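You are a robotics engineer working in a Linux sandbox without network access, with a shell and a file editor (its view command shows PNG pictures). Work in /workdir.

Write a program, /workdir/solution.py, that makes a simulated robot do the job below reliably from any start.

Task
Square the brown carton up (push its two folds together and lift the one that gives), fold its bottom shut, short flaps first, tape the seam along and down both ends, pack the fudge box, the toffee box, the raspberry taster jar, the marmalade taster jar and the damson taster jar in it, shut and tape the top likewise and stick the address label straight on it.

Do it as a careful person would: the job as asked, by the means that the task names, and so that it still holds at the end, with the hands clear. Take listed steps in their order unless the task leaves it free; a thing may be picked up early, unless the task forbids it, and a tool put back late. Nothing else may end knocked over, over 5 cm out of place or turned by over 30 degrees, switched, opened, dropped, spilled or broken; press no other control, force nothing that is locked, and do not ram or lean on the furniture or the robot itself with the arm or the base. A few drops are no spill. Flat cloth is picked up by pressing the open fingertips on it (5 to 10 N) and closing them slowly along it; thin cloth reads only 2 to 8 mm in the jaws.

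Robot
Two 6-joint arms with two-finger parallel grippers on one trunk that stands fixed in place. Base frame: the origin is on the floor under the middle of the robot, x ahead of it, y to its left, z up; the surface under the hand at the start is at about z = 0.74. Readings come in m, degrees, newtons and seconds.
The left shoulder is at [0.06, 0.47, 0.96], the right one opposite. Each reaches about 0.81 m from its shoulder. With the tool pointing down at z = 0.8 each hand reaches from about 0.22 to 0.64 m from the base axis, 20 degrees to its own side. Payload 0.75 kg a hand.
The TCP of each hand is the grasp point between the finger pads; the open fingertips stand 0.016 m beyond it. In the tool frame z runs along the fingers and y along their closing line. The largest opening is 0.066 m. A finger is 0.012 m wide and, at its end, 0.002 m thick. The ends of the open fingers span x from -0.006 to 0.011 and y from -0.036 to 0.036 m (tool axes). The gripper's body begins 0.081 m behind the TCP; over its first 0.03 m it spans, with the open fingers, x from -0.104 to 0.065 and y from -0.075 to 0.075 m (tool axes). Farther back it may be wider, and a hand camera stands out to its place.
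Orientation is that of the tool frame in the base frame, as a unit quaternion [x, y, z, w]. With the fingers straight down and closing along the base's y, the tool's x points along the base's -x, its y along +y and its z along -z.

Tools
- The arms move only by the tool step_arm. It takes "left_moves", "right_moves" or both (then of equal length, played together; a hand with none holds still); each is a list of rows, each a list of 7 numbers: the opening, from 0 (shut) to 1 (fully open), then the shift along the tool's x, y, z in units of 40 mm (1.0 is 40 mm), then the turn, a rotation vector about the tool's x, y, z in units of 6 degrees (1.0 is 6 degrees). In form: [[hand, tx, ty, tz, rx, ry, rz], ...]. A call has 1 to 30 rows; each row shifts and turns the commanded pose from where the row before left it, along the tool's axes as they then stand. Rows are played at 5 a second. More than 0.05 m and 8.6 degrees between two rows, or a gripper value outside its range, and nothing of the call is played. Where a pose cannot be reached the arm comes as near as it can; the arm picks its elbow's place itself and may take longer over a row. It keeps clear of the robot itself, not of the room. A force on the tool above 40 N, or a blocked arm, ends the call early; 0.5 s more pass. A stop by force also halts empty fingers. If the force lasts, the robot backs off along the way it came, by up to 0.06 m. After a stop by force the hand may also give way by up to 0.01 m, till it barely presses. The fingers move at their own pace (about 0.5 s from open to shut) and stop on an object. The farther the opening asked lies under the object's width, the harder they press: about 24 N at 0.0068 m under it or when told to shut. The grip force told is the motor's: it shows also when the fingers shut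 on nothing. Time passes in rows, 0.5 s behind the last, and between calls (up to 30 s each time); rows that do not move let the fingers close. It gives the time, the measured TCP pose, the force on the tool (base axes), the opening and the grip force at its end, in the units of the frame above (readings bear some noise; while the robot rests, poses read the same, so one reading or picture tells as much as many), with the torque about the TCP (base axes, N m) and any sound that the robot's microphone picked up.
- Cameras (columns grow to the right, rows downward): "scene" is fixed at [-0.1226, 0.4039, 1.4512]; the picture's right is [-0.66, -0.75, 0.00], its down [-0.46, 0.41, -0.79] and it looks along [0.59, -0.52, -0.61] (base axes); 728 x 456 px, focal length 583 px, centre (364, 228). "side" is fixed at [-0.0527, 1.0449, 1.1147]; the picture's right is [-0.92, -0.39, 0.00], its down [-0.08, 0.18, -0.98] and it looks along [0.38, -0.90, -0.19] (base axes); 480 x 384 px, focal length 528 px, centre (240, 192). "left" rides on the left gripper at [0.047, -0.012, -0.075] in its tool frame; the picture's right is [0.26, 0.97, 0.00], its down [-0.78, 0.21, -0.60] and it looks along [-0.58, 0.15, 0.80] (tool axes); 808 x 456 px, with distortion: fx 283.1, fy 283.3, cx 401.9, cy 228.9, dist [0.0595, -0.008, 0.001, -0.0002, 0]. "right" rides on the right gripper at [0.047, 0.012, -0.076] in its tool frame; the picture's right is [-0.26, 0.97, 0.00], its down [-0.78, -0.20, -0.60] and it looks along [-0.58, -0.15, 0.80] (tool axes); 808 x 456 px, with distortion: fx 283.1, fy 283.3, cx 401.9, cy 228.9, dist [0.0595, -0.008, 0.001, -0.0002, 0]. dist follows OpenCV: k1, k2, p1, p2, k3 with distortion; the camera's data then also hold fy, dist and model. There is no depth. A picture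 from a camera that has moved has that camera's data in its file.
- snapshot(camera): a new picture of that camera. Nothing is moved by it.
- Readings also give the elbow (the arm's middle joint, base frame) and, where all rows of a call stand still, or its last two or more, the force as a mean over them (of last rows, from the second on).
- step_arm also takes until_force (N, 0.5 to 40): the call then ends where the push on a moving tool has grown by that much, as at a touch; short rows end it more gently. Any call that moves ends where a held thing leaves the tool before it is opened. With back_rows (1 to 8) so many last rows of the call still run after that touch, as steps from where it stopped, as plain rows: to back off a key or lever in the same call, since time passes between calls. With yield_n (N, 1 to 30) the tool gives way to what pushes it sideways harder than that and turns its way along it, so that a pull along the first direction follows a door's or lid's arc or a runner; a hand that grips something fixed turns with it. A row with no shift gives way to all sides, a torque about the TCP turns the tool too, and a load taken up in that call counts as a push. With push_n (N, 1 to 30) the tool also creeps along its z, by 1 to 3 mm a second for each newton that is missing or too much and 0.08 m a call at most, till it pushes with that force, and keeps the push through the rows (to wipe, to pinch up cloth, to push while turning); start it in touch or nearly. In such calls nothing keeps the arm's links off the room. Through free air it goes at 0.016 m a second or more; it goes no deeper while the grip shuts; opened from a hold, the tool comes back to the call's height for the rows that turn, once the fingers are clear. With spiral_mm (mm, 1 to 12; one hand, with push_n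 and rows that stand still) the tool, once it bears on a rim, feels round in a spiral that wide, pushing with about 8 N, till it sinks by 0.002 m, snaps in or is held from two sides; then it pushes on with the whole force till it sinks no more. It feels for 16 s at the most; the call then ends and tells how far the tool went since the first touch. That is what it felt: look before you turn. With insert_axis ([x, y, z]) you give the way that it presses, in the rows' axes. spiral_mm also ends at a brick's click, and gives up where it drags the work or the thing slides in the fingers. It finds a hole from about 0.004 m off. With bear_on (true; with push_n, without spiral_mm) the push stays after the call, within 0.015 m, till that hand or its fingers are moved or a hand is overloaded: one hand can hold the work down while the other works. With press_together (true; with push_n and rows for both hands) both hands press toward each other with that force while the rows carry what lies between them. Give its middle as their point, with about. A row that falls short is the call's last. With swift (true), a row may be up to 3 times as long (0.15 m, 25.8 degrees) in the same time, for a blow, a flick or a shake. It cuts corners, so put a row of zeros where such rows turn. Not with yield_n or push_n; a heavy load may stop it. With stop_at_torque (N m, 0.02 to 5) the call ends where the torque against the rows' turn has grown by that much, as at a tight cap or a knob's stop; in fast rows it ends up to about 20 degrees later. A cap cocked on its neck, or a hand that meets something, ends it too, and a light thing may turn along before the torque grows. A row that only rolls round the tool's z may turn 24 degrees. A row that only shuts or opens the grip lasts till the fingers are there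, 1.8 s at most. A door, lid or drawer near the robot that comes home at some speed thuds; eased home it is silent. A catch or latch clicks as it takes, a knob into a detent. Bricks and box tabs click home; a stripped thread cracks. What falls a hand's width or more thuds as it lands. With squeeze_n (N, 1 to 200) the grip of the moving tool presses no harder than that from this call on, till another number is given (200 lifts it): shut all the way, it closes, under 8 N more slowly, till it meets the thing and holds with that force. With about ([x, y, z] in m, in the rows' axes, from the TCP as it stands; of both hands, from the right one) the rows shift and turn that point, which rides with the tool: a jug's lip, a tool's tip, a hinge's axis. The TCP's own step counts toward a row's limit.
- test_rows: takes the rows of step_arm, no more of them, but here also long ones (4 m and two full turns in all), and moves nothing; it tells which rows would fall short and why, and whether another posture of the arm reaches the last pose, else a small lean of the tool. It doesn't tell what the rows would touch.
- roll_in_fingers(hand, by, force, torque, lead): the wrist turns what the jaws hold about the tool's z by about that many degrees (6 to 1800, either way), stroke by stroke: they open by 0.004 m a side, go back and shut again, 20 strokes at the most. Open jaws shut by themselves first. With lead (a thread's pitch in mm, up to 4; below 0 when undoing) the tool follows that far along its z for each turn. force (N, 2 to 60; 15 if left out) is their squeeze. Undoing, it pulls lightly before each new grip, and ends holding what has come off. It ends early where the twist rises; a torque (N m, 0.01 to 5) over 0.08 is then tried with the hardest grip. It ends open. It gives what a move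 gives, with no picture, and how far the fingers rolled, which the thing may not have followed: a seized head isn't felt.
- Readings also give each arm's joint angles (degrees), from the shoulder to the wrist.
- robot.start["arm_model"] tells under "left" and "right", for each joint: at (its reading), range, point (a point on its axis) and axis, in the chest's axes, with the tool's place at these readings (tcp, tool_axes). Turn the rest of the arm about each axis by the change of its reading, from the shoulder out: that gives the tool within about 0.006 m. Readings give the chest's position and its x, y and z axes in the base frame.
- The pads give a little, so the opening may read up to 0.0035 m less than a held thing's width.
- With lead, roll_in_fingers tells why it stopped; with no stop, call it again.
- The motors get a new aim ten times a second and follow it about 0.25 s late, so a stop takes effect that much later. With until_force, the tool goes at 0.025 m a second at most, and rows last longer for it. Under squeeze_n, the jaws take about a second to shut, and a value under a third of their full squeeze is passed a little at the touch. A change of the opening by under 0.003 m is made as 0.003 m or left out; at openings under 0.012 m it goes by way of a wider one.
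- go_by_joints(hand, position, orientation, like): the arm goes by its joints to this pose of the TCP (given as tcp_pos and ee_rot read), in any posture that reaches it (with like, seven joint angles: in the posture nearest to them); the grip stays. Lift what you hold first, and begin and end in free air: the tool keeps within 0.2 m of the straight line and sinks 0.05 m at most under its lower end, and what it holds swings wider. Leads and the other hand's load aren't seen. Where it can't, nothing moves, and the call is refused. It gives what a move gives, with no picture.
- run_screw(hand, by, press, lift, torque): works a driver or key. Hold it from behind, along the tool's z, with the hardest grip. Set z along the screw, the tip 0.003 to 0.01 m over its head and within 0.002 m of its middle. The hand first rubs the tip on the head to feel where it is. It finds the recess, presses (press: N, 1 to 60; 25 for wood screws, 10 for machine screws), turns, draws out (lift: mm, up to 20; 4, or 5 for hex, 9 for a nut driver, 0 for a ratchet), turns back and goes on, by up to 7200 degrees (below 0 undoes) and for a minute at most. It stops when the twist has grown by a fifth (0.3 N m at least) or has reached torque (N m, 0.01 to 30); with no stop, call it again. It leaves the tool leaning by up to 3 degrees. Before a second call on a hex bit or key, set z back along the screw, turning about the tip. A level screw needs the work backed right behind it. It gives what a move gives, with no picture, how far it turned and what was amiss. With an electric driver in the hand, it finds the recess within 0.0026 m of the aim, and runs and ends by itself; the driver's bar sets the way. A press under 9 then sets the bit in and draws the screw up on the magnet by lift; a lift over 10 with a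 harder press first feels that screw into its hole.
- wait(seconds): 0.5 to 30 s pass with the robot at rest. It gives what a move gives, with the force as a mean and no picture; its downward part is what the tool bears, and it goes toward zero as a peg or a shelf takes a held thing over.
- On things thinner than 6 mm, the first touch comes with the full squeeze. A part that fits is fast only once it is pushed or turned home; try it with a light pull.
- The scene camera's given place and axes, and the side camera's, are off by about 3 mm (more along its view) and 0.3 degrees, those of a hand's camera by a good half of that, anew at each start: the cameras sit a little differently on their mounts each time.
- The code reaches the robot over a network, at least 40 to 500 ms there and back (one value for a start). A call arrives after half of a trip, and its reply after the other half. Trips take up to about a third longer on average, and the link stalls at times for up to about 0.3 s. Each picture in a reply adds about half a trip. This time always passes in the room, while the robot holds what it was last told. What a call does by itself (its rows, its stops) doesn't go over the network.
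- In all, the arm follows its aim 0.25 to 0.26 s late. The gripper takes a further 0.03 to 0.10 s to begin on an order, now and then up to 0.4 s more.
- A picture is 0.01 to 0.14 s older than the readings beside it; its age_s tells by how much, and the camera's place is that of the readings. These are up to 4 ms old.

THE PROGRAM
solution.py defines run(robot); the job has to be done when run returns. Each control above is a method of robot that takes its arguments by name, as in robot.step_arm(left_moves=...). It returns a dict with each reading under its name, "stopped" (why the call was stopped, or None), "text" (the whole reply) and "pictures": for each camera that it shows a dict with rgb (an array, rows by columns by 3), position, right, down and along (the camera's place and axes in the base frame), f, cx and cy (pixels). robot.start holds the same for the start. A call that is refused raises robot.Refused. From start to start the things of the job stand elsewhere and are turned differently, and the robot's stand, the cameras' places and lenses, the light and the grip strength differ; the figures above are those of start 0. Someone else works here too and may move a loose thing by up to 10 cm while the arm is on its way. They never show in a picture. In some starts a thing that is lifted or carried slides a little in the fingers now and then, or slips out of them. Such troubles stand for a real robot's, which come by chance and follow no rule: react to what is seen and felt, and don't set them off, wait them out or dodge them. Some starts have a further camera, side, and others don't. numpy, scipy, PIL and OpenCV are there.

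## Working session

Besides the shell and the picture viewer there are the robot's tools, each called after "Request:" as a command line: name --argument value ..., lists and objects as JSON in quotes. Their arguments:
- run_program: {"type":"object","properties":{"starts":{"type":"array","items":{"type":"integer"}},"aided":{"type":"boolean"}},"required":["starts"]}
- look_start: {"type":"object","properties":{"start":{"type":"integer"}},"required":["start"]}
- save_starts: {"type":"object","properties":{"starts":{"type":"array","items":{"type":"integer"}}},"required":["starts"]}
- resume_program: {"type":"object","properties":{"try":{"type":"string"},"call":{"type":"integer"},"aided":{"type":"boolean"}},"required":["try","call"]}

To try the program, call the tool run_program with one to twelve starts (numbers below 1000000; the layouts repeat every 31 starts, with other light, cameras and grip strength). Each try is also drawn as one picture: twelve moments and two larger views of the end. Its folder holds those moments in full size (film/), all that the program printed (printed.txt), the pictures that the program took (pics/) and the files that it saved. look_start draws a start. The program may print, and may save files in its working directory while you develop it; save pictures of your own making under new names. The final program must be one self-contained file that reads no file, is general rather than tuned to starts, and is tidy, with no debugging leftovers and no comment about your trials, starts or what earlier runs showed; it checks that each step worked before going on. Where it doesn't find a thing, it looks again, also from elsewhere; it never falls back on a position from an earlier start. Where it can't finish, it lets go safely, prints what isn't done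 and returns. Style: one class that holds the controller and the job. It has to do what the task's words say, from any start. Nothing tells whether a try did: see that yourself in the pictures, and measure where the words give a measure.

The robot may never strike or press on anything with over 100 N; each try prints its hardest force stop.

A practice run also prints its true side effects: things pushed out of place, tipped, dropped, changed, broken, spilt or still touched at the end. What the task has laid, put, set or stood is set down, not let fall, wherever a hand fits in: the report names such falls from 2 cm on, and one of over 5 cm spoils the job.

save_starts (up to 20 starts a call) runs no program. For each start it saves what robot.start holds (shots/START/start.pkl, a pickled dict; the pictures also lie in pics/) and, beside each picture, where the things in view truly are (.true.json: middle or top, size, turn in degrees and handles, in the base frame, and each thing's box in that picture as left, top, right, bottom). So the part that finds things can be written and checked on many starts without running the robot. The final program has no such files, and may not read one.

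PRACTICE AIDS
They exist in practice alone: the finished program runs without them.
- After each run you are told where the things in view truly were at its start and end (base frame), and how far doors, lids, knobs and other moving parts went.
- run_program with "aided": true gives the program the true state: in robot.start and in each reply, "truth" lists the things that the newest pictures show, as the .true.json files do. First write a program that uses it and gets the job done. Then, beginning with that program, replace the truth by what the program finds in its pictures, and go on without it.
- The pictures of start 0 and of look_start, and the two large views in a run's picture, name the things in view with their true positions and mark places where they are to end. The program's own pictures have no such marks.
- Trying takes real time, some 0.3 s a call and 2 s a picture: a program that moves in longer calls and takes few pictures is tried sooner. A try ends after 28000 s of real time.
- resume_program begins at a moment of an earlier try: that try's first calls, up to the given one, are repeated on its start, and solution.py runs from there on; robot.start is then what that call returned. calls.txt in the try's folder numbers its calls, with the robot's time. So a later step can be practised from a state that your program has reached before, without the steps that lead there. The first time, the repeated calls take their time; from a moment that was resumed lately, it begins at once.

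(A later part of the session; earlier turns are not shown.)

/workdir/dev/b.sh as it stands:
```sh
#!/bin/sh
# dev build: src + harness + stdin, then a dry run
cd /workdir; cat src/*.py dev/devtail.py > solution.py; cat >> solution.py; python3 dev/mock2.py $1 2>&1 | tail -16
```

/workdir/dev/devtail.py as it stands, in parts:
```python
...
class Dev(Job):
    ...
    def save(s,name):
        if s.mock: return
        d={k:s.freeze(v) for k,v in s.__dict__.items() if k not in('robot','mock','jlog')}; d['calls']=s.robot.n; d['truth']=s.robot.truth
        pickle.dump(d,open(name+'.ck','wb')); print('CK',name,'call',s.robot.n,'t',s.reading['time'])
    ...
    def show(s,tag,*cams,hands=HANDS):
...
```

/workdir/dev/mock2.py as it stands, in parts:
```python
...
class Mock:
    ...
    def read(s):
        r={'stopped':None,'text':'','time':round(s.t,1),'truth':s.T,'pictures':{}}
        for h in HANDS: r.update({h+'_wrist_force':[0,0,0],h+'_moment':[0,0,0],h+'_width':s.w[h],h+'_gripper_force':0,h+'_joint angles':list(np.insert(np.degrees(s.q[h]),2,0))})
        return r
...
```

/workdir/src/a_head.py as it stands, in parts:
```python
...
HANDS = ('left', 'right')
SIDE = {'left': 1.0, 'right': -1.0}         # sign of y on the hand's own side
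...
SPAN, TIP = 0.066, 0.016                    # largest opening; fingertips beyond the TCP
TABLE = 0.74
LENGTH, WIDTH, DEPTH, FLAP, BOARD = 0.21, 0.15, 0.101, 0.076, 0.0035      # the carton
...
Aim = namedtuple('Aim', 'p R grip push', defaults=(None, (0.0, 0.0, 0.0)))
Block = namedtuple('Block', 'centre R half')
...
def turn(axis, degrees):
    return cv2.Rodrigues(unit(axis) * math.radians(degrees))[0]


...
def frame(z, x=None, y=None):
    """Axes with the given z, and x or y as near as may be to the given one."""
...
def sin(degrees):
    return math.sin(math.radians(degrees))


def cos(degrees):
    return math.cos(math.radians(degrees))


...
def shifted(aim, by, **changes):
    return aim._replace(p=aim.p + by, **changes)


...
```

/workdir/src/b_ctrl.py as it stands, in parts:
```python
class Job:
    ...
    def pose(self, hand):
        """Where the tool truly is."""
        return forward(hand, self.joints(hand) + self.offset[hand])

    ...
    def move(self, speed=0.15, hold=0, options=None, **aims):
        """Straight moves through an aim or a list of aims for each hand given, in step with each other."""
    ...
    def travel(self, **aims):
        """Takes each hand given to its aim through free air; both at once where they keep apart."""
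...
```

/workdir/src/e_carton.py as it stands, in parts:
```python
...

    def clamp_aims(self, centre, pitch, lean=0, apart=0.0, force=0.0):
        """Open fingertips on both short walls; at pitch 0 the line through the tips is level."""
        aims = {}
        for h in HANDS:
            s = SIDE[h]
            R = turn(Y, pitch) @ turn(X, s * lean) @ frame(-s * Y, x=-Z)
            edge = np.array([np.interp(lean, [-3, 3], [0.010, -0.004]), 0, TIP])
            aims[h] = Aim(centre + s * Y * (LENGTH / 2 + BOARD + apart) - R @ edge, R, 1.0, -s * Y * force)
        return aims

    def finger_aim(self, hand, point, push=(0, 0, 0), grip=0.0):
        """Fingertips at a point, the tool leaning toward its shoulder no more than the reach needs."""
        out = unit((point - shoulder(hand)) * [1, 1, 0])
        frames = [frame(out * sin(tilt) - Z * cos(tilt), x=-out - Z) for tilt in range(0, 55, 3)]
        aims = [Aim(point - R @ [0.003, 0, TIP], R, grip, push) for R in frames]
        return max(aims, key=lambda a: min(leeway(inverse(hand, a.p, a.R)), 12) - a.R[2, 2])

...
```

View /workdir/pics/a.png

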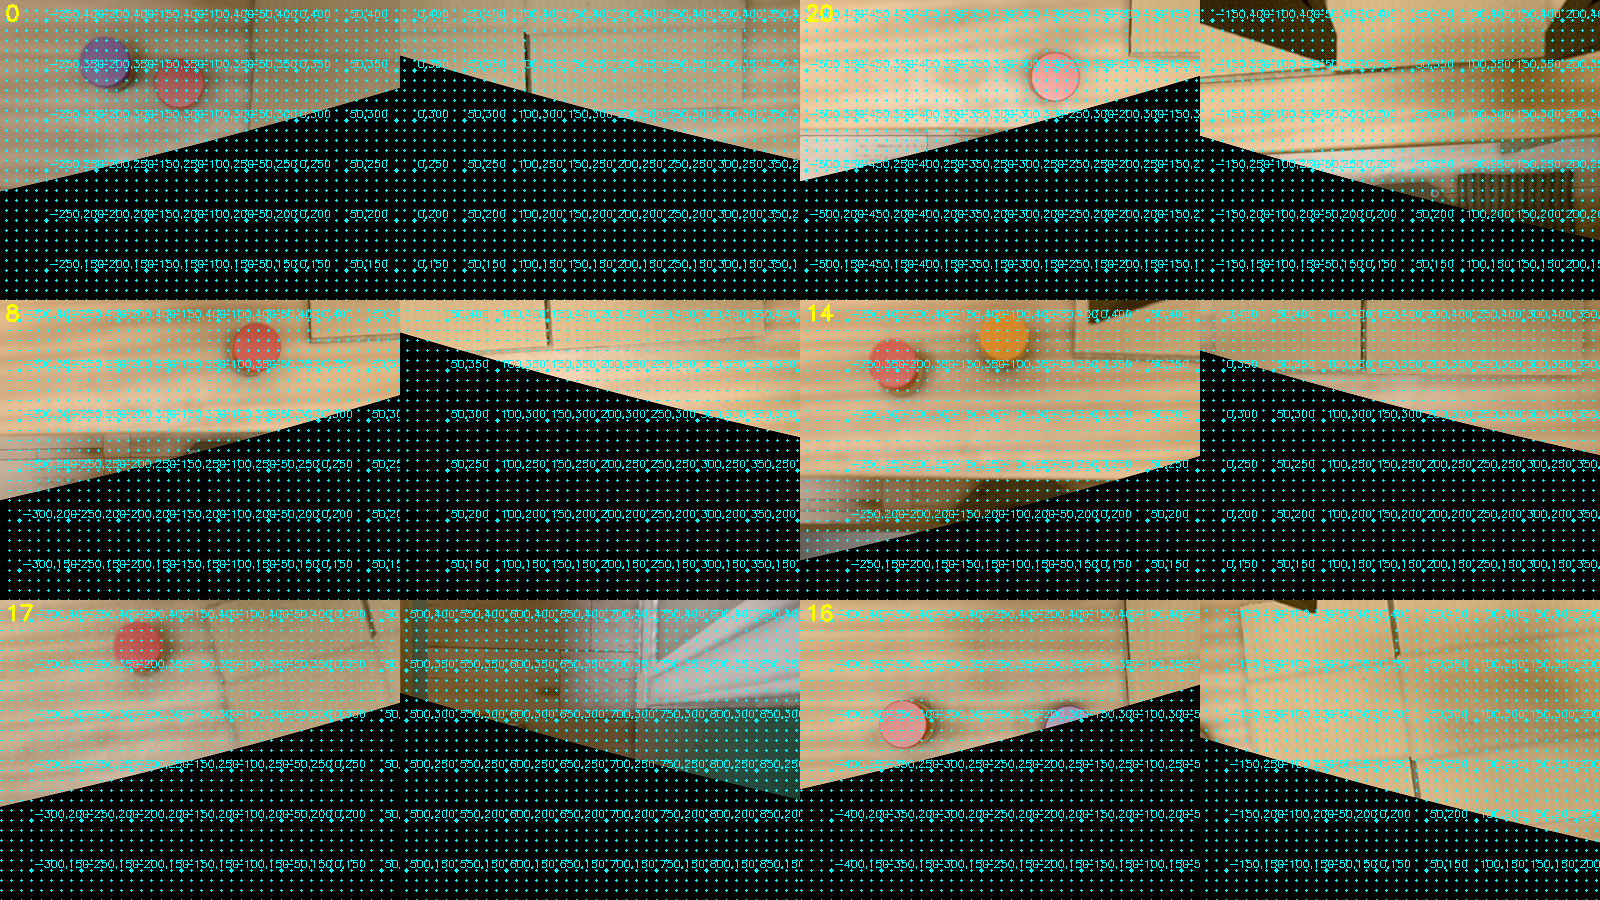

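```bash
cd /workdir; python3 - <<'E'
s=open('src/e_carton.py').read()
a=s.index('    def clamp_aims'); b=s.index('    def finger_aim')
s=s[:a]+'''    def clamp_aims(self, centre, yaw, pitch, lean=0, apart=0.0, force=0.0):
        """Open fingertips on both short walls; at pitch 0 the line through the tips is level."""
        aims, along = {}, turn(Z, yaw) @ Y
        for h in HANDS:
            s = SIDE[h]
            R = turn(Z, yaw) @ turn(Y, pitch) @ turn(X, s * lean) @ frame(-s * Y, x=-Z)
            edge = np.array([np.interp(lean, [-3, 3], [0.010, -0.004]), 0, TIP])
            aims[h] = Aim(centre + s * along * (LENGTH / 2 + BOARD + apart) - R @ edge, R, 1.0, -s * along * force)
        return aims

    def on_carton(self, along, across, up):
        """A point given from the middle of the carton's rim: along the seam, across it and up."""
        return self.rim + turn(Z, self.yaw) @ [across, along, up]

    def short_flap_aims(self, angle, force):
        """Shut fingertips on both short flaps when these are folded in by the angle."""
        aims, Q, r = {}, turn(Z, self.yaw), 0.05
        for h in HANDS:
            s, lean = SIDE[h], np.interp(angle, [0, 90, 125], [45, 25, 13])
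            R = Q @ turn(Y, -15) @ frame([0, -s * sin(lean), -cos(lean)], x=-X)
            tip = self.on_carton(s * (LENGTH / 2 - r * sin(angle) + 0.005 * cos(angle)), 0.012,
                                 r * cos(angle) + 0.005 * sin(angle) - 0.004)
            aims[h] = Aim(tip - R @ [0.003, 0, TIP], R, 0.0, -force * Q @ [0, s * cos(angle), sin(angle)])
        return aims

    def long_flap_aims(self, angle, force):
        """Open fingertips on both long flaps when these are folded in by the angle."""
        aims, Q, r = {}, turn(Z, self.yaw), 0.055
        for h, lean, edge in (('left', 35, 0.010), ('right', 45, -0.004)):
            s = SIDE[h]
            edge = np.interp(angle + lean, [80, 100], [edge, 0.006 - edge])
            R = Q @ frame([-s * sin(lean), 0, -cos(lean)], x=-X)
            tip = self.on_carton(0, s * (WIDTH / 2 - r * sin(angle) + BOARD * cos(angle)),
                                 r * cos(angle) + BOARD * sin(angle))
            aims[h] = Aim(tip - R @ [edge, 0, TIP], R, 1.0, -force * Q @ [s * cos(angle), 0, sin(angle)])
        return aims

    def sweep(self, speed, poses, **more):
        """Both hands through a list of aims for the two."""
        return self.move(speed, **{h: [pose[h] for pose in poses] for h in HANDS}, **more)

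'''+s[b:]
open('src/e_carton.py','w').write(s)
E
dev/b.sh <<'E'
def run(robot):
    j=Dev(robot,ck='023_start0/stood'); z=TABLE+FLAP+DEPTH/2
    c=np.array([0.369,0.001,z]); g=np.array([0.36,-0.02,z]); C=j.clamp_aims
    j.sweep(0.05,[C(c,0,180),C(c,0,180,force=10),C(c+Z*0.012,0,180,force=10)])
    j.sweep(0.08,[C(c+(g-c)*t+Z*0.012,45*t,180,force=10) for t in (0.25,0.5,0.75,1)]+[C(g,45,180,force=10)],hold=1); j.show('yawed','scene')
    j.sweep(0.05,[C(g,45,180),C(g,45,180,apart=0.015),C(g+Z*0.03,45,180,-20,apart=0.025)])
    j.blocks['carton']=Block(g,turn(Z,45),np.array([0.08,0.11,0.127])); j.rim=g+Z*DEPTH/2; j.yaw=45
    j.travel(**j.short_flap_aims(-25,0)); j.show('s-25','scene'); j.save('yawed')
    for A in ((0,20,40,60,80,95),(110,120),(135,)):
        j.sweep(0.05,[j.short_flap_aims(a,4) for a in A],hold=1); j.show(A[-1],'scene')
    j.sweep(0.05,[j.short_flap_aims(135,9)],hold=8); j.show('hard','scene')
    j.sweep(0.06,[j.short_flap_aims(a,0) for a in (120,100,80,60)]); j.show('rel','scene')
    j.move(**{h:shifted(j.aim[h],Z*0.07+turn(Z,45)@Y*SIDE[h]*0.03) for h in HANDS}); j.save('short')
    j.travel(**j.long_flap_aims(-18,0)); j.show('l-18','scene')
    for A in ((0,15,30),(45,60),(75,90)):
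        j.sweep(0.05,[j.long_flap_aims(a,4) for a in A],hold=1); j.show(A[-1],'scene')
    j.sweep(0.05,[j.long_flap_aims(92,9)],hold=8); j.show('hard','scene'); j.save('long')
    j.sweep(0.06,[j.long_flap_aims(a,0) for a in (80,60,40,20)]); j.show('rel','scene')
E
```

```text
    j.sweep(0.08,[C(c+(g-c)*t+Z*0.012,45*t,180,force=10) for t in (0.25,0.5,0.75,1)]+[C(g,45,180,force=10)],hold=1); j.show('yawed','scene')
    ~~~~~~~^^^^^^^^^^^^^^^^^^^^^^^^^^^^^^^^^^^^^^^^^^^^^^^^^^^^^^^^^^^^^^^^^^^^^^^^^^^^^^^^^^^^^^^^^^^^^^^^^^^^^^^^
  File "/workdir/solution.py", line 403, in sweep
    return self.move(speed, **{h: [pose[h] for pose in poses] for h in HANDS}, **more)
           ~~~~~~~~~^^^^^^^^^^^^^^^^^^^^^^^^^^^^^^^^^^^^^^^^^^^^^^^^^^^^^^^^^^^^^^^^^^
  File "/workdir/solution.py", line 249, in move
    return self.follow({h: p + p[-1:] * hold for h, p in paths.items()}, **(options or {}))
           ~~~~~~~~~~~^^^^^^^^^^^^^^^^^^^^^^^^^^^^^^^^^^^^^^^^^^^^^^^^^^^^^^^^^^^^^^^^^^^^^
  File "/workdir/solution.py", line 214, in follow
    rows = {h: self.rows(h, path + path[-1:] * (count - len(path))) for h, path in paths.items()}
               ~~~~~~~~~^^^^^^^^^^^^^^^^^^^^^^^^^^^^^^^^^^^^^^^^^^^
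  File "/workdir/solution.py", line 200, in rows
    q = self.solve(hand, aim)
  File "/workdir/solution.py", line 193, in solve
    raise RuntimeError(f'the {hand} hand cannot reach {np.round(aim.p, 3)}')
RuntimeError: the left hand cannot reach [0.293 0.089 0.876]
```

```bash
cd /workdir; python3 - <<'E'
s=open('src/e_carton.py').read()
a=s.index('    def on_carton')
s=s[:a]+'''    def poke_aims(self, centre, yaw, apart=0.0, force=0.0):
        """Shut fingertips on the middle of both short walls."""
        aims, along = {}, turn(Z, yaw) @ Y
        for h in HANDS:
            s = SIDE[h]
            R = turn(Z, yaw * 0.4) @ frame([0, -s * sin(45), -cos(45)], x=s * Y)
            tip = centre + s * along * (LENGTH / 2 + BOARD + apart)
            aims[h] = Aim(tip - R @ [-0.004, 0, TIP], R, 0.0, -s * along * force)
        return aims

'''+s[a:]
open('src/e_carton.py','w').write(s)
t=open('solution.py').read(); t=t[t.index("def run(robot):"):]
a=t.index("    j.sweep(0.05,[C(c,0,180)"); b=t.index("    j.blocks['carton']")
t=t[:a]+'''    P=j.poke_aims; j.blocks['carton']=Block(c,np.eye(3),np.array([0.08,0.11,0.127])); j.travel(**P(c,0,0.03))
    j.sweep(0.05,[P(c,0),P(c,0,force=6)]+[P(c+(g-c)*t,45*t,force=6) for t in (0.25,0.5,0.75,1)],hold=1); j.show('yawed','scene')
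    j.sweep(0.05,[P(g,45),P(g,45,apart=0.025)])
'''+t[b:]
open('/tmp/x.py','w').write(t)
E
dev/b.sh < /tmp/x.py
```

```text
mock ok 52 s
```

```bash
cd /workdir; ls src dev; wc -l src/*
```

```text
dev:
__pycache__
b.sh
ba.py
ba2.py
ba3.py
base0.py
cal0.py
crop.py
d1.py
d2.py
devtail.py
extra.py
kin.py
last.sh
mk.sh
mock.py
mock2.py
mont.py
truecam.py
vw.py

src:
a_head.py
b_ctrl.py
e_carton.py
  154 src/a_head.py
  187 src/b_ctrl.py
   92 src/e_carton.py
  433 total
```

```bash
cd /workdir; cat src/a_head.py src/b_ctrl.py
```

```text
"""Erects a carton, packs it, tapes it shut and labels it with two soft-jointed arms."""
import math
from collections import namedtuple

import cv2
import numpy as np
from scipy.spatial.transform import Rotation

X, Y, Z = np.eye(3)
HANDS = ('left', 'right')
SIDE = {'left': 1.0, 'right': -1.0}         # sign of y on the hand's own side

# The arm: six joints from the shoulder out.
LOW = np.radians([-170, -100, 5, -170, 10, -170])
HIGH = np.radians([170, 66, 170, 170, 123, 170])
PLAY = np.radians([0.15, 0.65, 0.48, 0.25, 0.28, 0.28])    # lag that friction leaves in each joint
STIFFNESS = np.array([100.0, 265.0, 240.0, 15.0, 37.0, 10.0])    # N m per radian
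UPPER_ARM, FOREARM, WRIST = np.array([0.06, 0.0, 0.3]), 0.3, 0.1997
FLANGE = np.array([[0, 0, 1.0], [0, 1, 0], [-1, 0, 0]])
SPAN, TIP = 0.066, 0.016                    # largest opening; fingertips beyond the TCP

TABLE = 0.74
LENGTH, WIDTH, DEPTH, FLAP, BOARD = 0.21, 0.15, 0.101, 0.076, 0.0035      # the carton

# A place for the tool: position, axes, opening (None keeps it) and the force it is to exert.
Aim = namedtuple('Aim', 'p R grip push', defaults=(None, (0.0, 0.0, 0.0)))
Block = namedtuple('Block', 'centre R half')


def unit(v):
    v = np.asarray(v, float)
    return v / np.linalg.norm(v)


def turn(axis, degrees):
    return cv2.Rodrigues(unit(axis) * math.radians(degrees))[0]


def exp(vector):
    return cv2.Rodrigues(np.asarray(vector, float))[0]


def log(R):
    return Rotation.from_matrix(R).as_rotvec()


def frame(z, x=None, y=None):
    """Axes with the given z, and x or y as near as may be to the given one."""
    z = unit(z)
    if y is not None:
        x = np.cross(y, z)
    x = unit(x - z * np.dot(x, z))
    return np.column_stack([x, np.cross(z, x), z])


def sin(degrees):
    return math.sin(math.radians(degrees))


def cos(degrees):
    return math.cos(math.radians(degrees))


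def spin(axis, angle):
    """Rotation about the x, y or z axis (0, 1, 2), in radians."""
    c, s, R = math.cos(angle), math.sin(angle), np.eye(3)
    i, j = (axis + 1) % 3, (axis + 2) % 3
    R[i, i], R[i, j], R[j, i], R[j, j] = c, -s, s, c
    return R


def shoulder(hand):
    return np.array([0.06, 0.47 * SIDE[hand], 0.96])


def linkage(hand, q):
    """TCP, tool axes, and a point on and the direction of each joint's axis."""
    s, base = -SIDE[hand], shoulder(hand)
    waist = spin(2, s * q[0])
    elbow = base + waist @ spin(1, q[1]) @ UPPER_ARM
    forearm = waist @ spin(1, q[1] + q[2] - math.pi / 2)
    wrist = elbow + forearm[:, 0] * FOREARM
    rolled = forearm @ spin(0, s * q[3])
    R = rolled @ spin(1, q[4]) @ spin(0, s * q[5]) @ FLANGE
    points = np.array([base, base, elbow, wrist, wrist, wrist])
    axes = np.array([s * Z, waist[:, 1], waist[:, 1], s * forearm[:, 0], rolled[:, 1], s * R[:, 2]])
    return wrist + R[:, 2] * WRIST, R, points, axes


def forward(hand, q):
    return linkage(hand, q)[:2]


def inverse(hand, p, R):
    """Joint angles for a tool pose, or None where it is out of reach."""
    s, w = -SIDE[hand], p - R[:, 2] * WRIST - shoulder(hand)
    upper, crank = np.linalg.norm(UPPER_ARM), math.atan2(UPPER_ARM[0], UPPER_ARM[2])
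    c = (w @ w - upper ** 2 - FOREARM ** 2) / (2 * upper * FOREARM)
    if abs(c) > 1:
        return None
    bend = math.acos(c)
    lean = math.atan2(math.hypot(w[0], w[1]), w[2]) - math.atan2(FOREARM * math.sin(bend), upper + FOREARM * c)
    heading = math.atan2(w[1], w[0])
    M = (spin(2, heading) @ spin(1, lean + bend - math.pi / 2)).T @ R @ FLANGE.T
    return np.array([s * heading, lean - crank, bend + crank, s * math.atan2(M[1, 0], -M[2, 0]),
                     math.acos(np.clip(M[0, 0], -1, 1)), s * math.atan2(M[0, 1], M[0, 2])])


def leeway(q):
    """Degrees to the nearest joint limit; the stretched elbow counts as one."""
    if q is None:
        return -90.0
    return math.degrees(min((q - LOW).min(), (HIGH - q).min(), q[2] - 0.45))


def shell(x, y, z, pitch=0.014):
    """Points on the faces of a box with the given extents."""
    axes = [np.linspace(a, b, max(2, math.ceil((b - a) / pitch) + 1)) for a, b in (x, y, z)]
    grid = np.stack(np.meshgrid(*axes, indexing='ij'), -1).reshape(-1, 3)
    return grid[((grid == grid.min(0)) | (grid == grid.max(0))).any(1)]


def hand_shape(opening):
    """Points on the gripper and its cameras, in the tool frame."""
    half = opening * SPAN / 2
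    parts = [shell((-0.038, 0.022), (-0.075, 0.075), (-0.100, -0.077), 0.02),
             shell((0.040, 0.066), (-0.030, 0.030), (-0.097, -0.073), 0.03),
             shell((-0.104, -0.060), (-0.022, 0.022), (-0.135, -0.088), 0.025),
             shell((-0.035, 0.035), (-0.035, 0.035), (-0.225, -0.100), 0.036)]
    for z in np.linspace(TIP, -0.068, 8):
        low, high, thick = (np.interp(-z, [-TIP, 0.02, 0.045], v) for v in
                            ([-0.004, -0.018, -0.028], [0.010, 0.021, 0.028], [0.002, 0.020, 0.027]))
        parts.append([[x, s * (half + y), z] for x in (low, high) for y in (0.001, thick) for s in (1, -1)])
    return np.vstack(parts)


def gap(points, block):
    """Signed distance of each point from a block."""
    d = np.abs((points - block.centre) @ block.R) - block.half
    return np.linalg.norm(np.maximum(d, 0), axis=-1) + np.minimum(d.max(-1), 0)


def between(a, b, t):
    return Aim(a.p + (b.p - a.p) * t, a.R @ exp(log(a.R.T @ b.R) * t), b.grip,
               np.multiply(a.push, 1 - t) + np.multiply(b.push, t))


def shifted(aim, by, **changes):
    return aim._replace(p=aim.p + by, **changes)


SHAPES = [hand_shape(k / 4) for k in range(5)]
REACH = np.array([0.5, 0.5, 0.4, 0.2, 0.22, 0.11])      # how far the tool sweeps for a radian of each joint


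class Job:
    def __init__(self, robot):
        self.robot, self.reading = robot, robot.start
        self.offset = {h: np.zeros(6) for h in HANDS}       # true joint angles less their readings
        self.command = {h: self.joints(h) for h in HANDS}   # what the robot holds, as it reads joints
        self.lag = {h: np.zeros(6) for h in HANDS}          # which way each joint moved last
        self.trim = {h: np.zeros(6) for h in HANDS}
        self.aim = {h: Aim(*self.pose(h), 1.0) for h in HANDS}
        self.load = {h: np.empty((0, 3)) for h in HANDS}    # points on what a hand carries
        self.blocks = {'table': Block(np.array([0.5, 0, TABLE - 0.5]), np.eye(3), np.array([1, 1.5, 0.5])),
                       'stand': Block(np.array([-0.22, 0, 0.33]), np.eye(3), np.array([0.4, 0.6, 0.5]))}
        self.random = np.random.default_rng(0)

    # ---------------------------------------------------------------- moving the arms

    def joints(self, hand):
        return np.radians(np.delete(self.reading[hand + '_joint angles'], 2))

    def pose(self, hand):
        """Where the tool truly is."""
        return forward(hand, self.joints(hand) + self.offset[hand])

    def point(self, hand, on_tool):
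        p, R = self.pose(hand)
        return p + R @ on_tool

    def behind(self, hand):
        """How far the fingertips stay behind their aim."""
        aim = self.aim[hand]
        return aim.p + aim.R[:, 2] * TIP - self.point(hand, Z * TIP)

    def width(self, hand):
        return self.reading[hand + '_width']

    def solve(self, hand, aim):
        q = inverse(hand, aim.p, aim.R)
        if leeway(q) < -12 or (q < LOW - 0.06).any() or (q > HIGH + 0.05).any():
            raise RuntimeError(f'the {hand} hand cannot reach {np.round(aim.p, 3)}')
        return q

    def rows(self, hand, path):
        """Rows for step_arm that lead the joints by their friction and by the force to be exerted."""
        before, rows = self.solve(hand, self.aim[hand]), []
        for aim in path:
            q = self.solve(hand, aim)
            self.lag[hand] = np.clip(self.lag[hand] + (q - before) / 0.003, -1, 1)
            p, R, points, axes = linkage(hand, q)
            torque = np.cross(axes, p + R[:, 2] * TIP - points) @ aim.push
            command = q - self.offset[hand] + self.lag[hand] * PLAY + self.trim[hand] + torque / STIFFNESS
            grip = self.aim[hand].grip if aim.grip is None else aim.grip
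            (p0, R0), (p1, R1) = forward(hand, self.command[hand]), forward(hand, command)
            rows.append([grip, *(R0.T @ (p1 - p0) / 0.04), *(np.degrees(log(R0.T @ R1)) / 6)])
            self.command[hand], self.aim[hand], before = command, aim._replace(grip=grip), q
        return np.array(rows)

    def follow(self, paths, **options):
        """Plays a path for each hand given. Returns why the robot stopped early, or None."""
        count = max(map(len, paths.values()))
        rows = {h: self.rows(h, path + path[-1:] * (count - len(path))) for h, path in paths.items()}
        size = np.max([[np.linalg.norm(r[:, 1:4], axis=1) / 1.2, np.linalg.norm(r[:, 4:], axis=1) / 1.4]
                       for r in rows.values()], axis=(0, 1))
        parts = np.maximum(1, np.ceil(size)).astype(int)
        for h in rows:
            rows[h] = np.array([piece for row, n in zip(rows[h], parts) for piece in self.split(row, n)])
        for first in range(0, parts.sum(), 30):
            moves = {h + '_moves': r[first:first + 30].tolist() for h, r in rows.items()}
            self.reading = self.robot.step_arm(**moves, **options)
            if self.reading['stopped'] or 'commanded pose is now' in self.reading['text']:
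                for h in HANDS:
                    self.command[h], self.lag[h], self.trim[h] = self.joints(h), np.zeros(6), np.zeros(6)
                    self.aim[h] = Aim(*self.pose(h), self.aim[h].grip)
                return self.reading['stopped'] or 'fell short'
        return None

    @staticmethod
    def split(row, count):
        step = exp(np.radians(row[4:]) * 6 / count).T
        return [[row[0], *(np.linalg.matrix_power(step, k) @ row[1:4] / count), *(row[4:] / count)]
                for k in range(count)]

    def move(self, speed=0.15, hold=0, options=None, **aims):
        """Straight moves through an aim or a list of aims for each hand given, in step with each other."""
        aims = {h: a if isinstance(a, list) else [a] for h, a in aims.items()}
        paths, last = {h: [] for h in aims}, dict(self.aim)
        for k in range(max(map(len, aims.values()))):
            goal = {h: a[min(k, len(a) - 1)] for h, a in aims.items()}
            count = max(math.ceil(max(np.linalg.norm(a.p - last[h].p) * 5 / speed,
                                      np.linalg.norm(log(last[h].R.T @ a.R)) / min(0.13, 0.04 + speed),
                                      np.linalg.norm(np.subtract(a.push, last[h].push)) / 3, 0.5))
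                        for h, a in goal.items())
            for h, a in goal.items():
                paths[h] += [between(last[h], a, (i + 1) / count) for i in range(count)]
            last = goal
        return self.follow({h: p + p[-1:] * hold for h, p in paths.items()}, **(options or {}))

    def settle(self, *hands, within=0.0015):
        """Takes out what the joints still lag behind their aim in free air."""
        for _ in range(3):
            late = [h for h in hands if np.linalg.norm(self.behind(h)) > within]
            if not late:
                return
            for h in late:
                error = self.solve(h, self.aim[h]) - self.joints(h) - self.offset[h]
                error[np.abs(error) < 0.0012] = 0
                same = np.sign(error) * self.lag[h] > 0.5
                self.trim[h] = np.clip(self.trim[h] + 0.8 * error * same, -0.03, 0.03)
                self.lag[h] = np.where(error == 0, self.lag[h], np.sign(error))
            self.follow({h: [self.aim[h]] * 2 for h in late})

    def grip(self, hand, opening, **options):
        self.follow({hand: [self.aim[hand]._replace(grip=opening)] * 3}, **options)

    def body(self, hand, q, opening=1.0):
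        """Points on the hand, its load and its arm, and the radius round each."""
        p, R, joints, _ = linkage(hand, q)
        shape = np.vstack([SHAPES[round(opening * 4)], self.load[hand]])
        t = np.linspace(0, 1, 9)[:, None]
        arm = np.vstack([joints[2] + (joints[3] - joints[2]) * t, joints[2] + (joints[1] - joints[2]) * t[:5]])
        return np.vstack([p + shape @ R.T, arm]), np.r_[np.zeros(len(shape)), np.full(len(arm), 0.035)]

    def clearance(self, hand, q, opening=1.0, ignore=(), other=None):
        """Least distance of an arm from the known things and from the other arm at its joints `other`."""
        points, radius = self.body(hand, q, opening)
        least = min((gap(points, b) - radius).min() for name, b in self.blocks.items() if name not in ignore)
        if other is not None:
            theirs, their_radius = self.body(HANDS[hand == 'left'], other)
            apart = np.linalg.norm(points[::3, None] - theirs[::3], axis=2) - radius[::3, None] - their_radius[::3]
            least = min(least, apart.min() - 0.025)
        return least

    def route(self, hand, goal, other):
        """Joint angles along a way clear of things, found by growing two trees toward each other."""
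        start, opening = self.solve(hand, self.aim[hand]), self.aim[hand].grip
        ends = [(q, self.clearance(hand, q, opening, other=other) - 0.003) for q in (start, goal)]

        def free(a, b):
            for t in np.linspace(1, 0, 1 + math.ceil(np.linalg.norm((b - a) * REACH) / 0.015 + 1e-9))[:-1]:
                q = a + (b - a) * t
                need = min(0.025, *(c + 0.1 * np.linalg.norm((q - end) * REACH) for end, c in ends))
                if self.clearance(hand, q, opening, other=other) < need:
                    return False
            return True

        way, trees = [start, goal] if free(start, goal) else None, ([[start]], [[goal]])
        for attempt in range(1500):
            if way:
                break
            own, far = trees[attempt % 2], trees[1 - attempt % 2]
            branch = own[self.random.integers(len(own))]
            q = np.clip(branch[-1] + self.random.normal(0, 0.05, 6) / REACH + [0, -0.1, 0, 0, 0, 0], LOW, HIGH)
            if leeway(q) >= 0 and free(branch[-1], q):
                own.append(branch + [q])
                near = min(far, key=lambda b: np.linalg.norm((b[-1] - q) * REACH))
                if free(q, near[-1]):
                    way = (own[-1] + near[::-1])[::-1 if attempt % 2 else 1]
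        if not way:
            raise RuntimeError(f'no clear way for the {hand} arm')
        short = [0]
        while short[-1] < len(way) - 1:
            i = short[-1]
            short.append(next(j for j in range(len(way) - 1, i, -1) if j == i + 1 or free(way[i], way[j])))
        path = []
        for a, b in zip(short, short[1:]):
            step = way[b] - way[a]
            (p0, R0), (p1, R1) = forward(hand, way[a]), forward(hand, way[b])
            count = math.ceil(max(np.linalg.norm(p1 - p0) / 0.04, np.linalg.norm(log(R0.T @ R1)) / 0.125,
                                  np.abs(step).max() / 0.14, 0.5))
            path += [way[a] + step * (k + 1) / count for k in range(count)]
        return path

    def travel(self, **aims):
        """Takes each hand given to its aim through free air; both at once where they keep apart."""
        here = {h: self.solve(h, self.aim[h]) for h in HANDS}
        there = {h: self.solve(h, a) for h, a in aims.items()}
        ways = {h: self.route(h, q, here[HANDS[h == 'left']] if len(aims) == 1 else None) for h, q in there.items()}
        if len(ways) == 2:
            count = max(map(len, ways.values()))
            a, b = (w + w[-1:] * (count - len(w)) for w in (ways['left'], ways['right']))
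            least = min(0.01, self.clearance('left', a[-1], other=b[-1]), self.clearance('left', a[0], other=b[0]))
            if any(self.clearance('left', p, other=q) < min(least, self.clearance('left', p)) - 0.005
                   for p, q in zip(a, b)):
                return [self.travel(**{h: aim}) for h, aim in aims.items()][-1]
        for h in ways:
            self.trim[h] = np.zeros(6)
        return self.follow({h: [Aim(*forward(h, q)) for q in way] + [aims[h]] for h, way in ways.items()})
```

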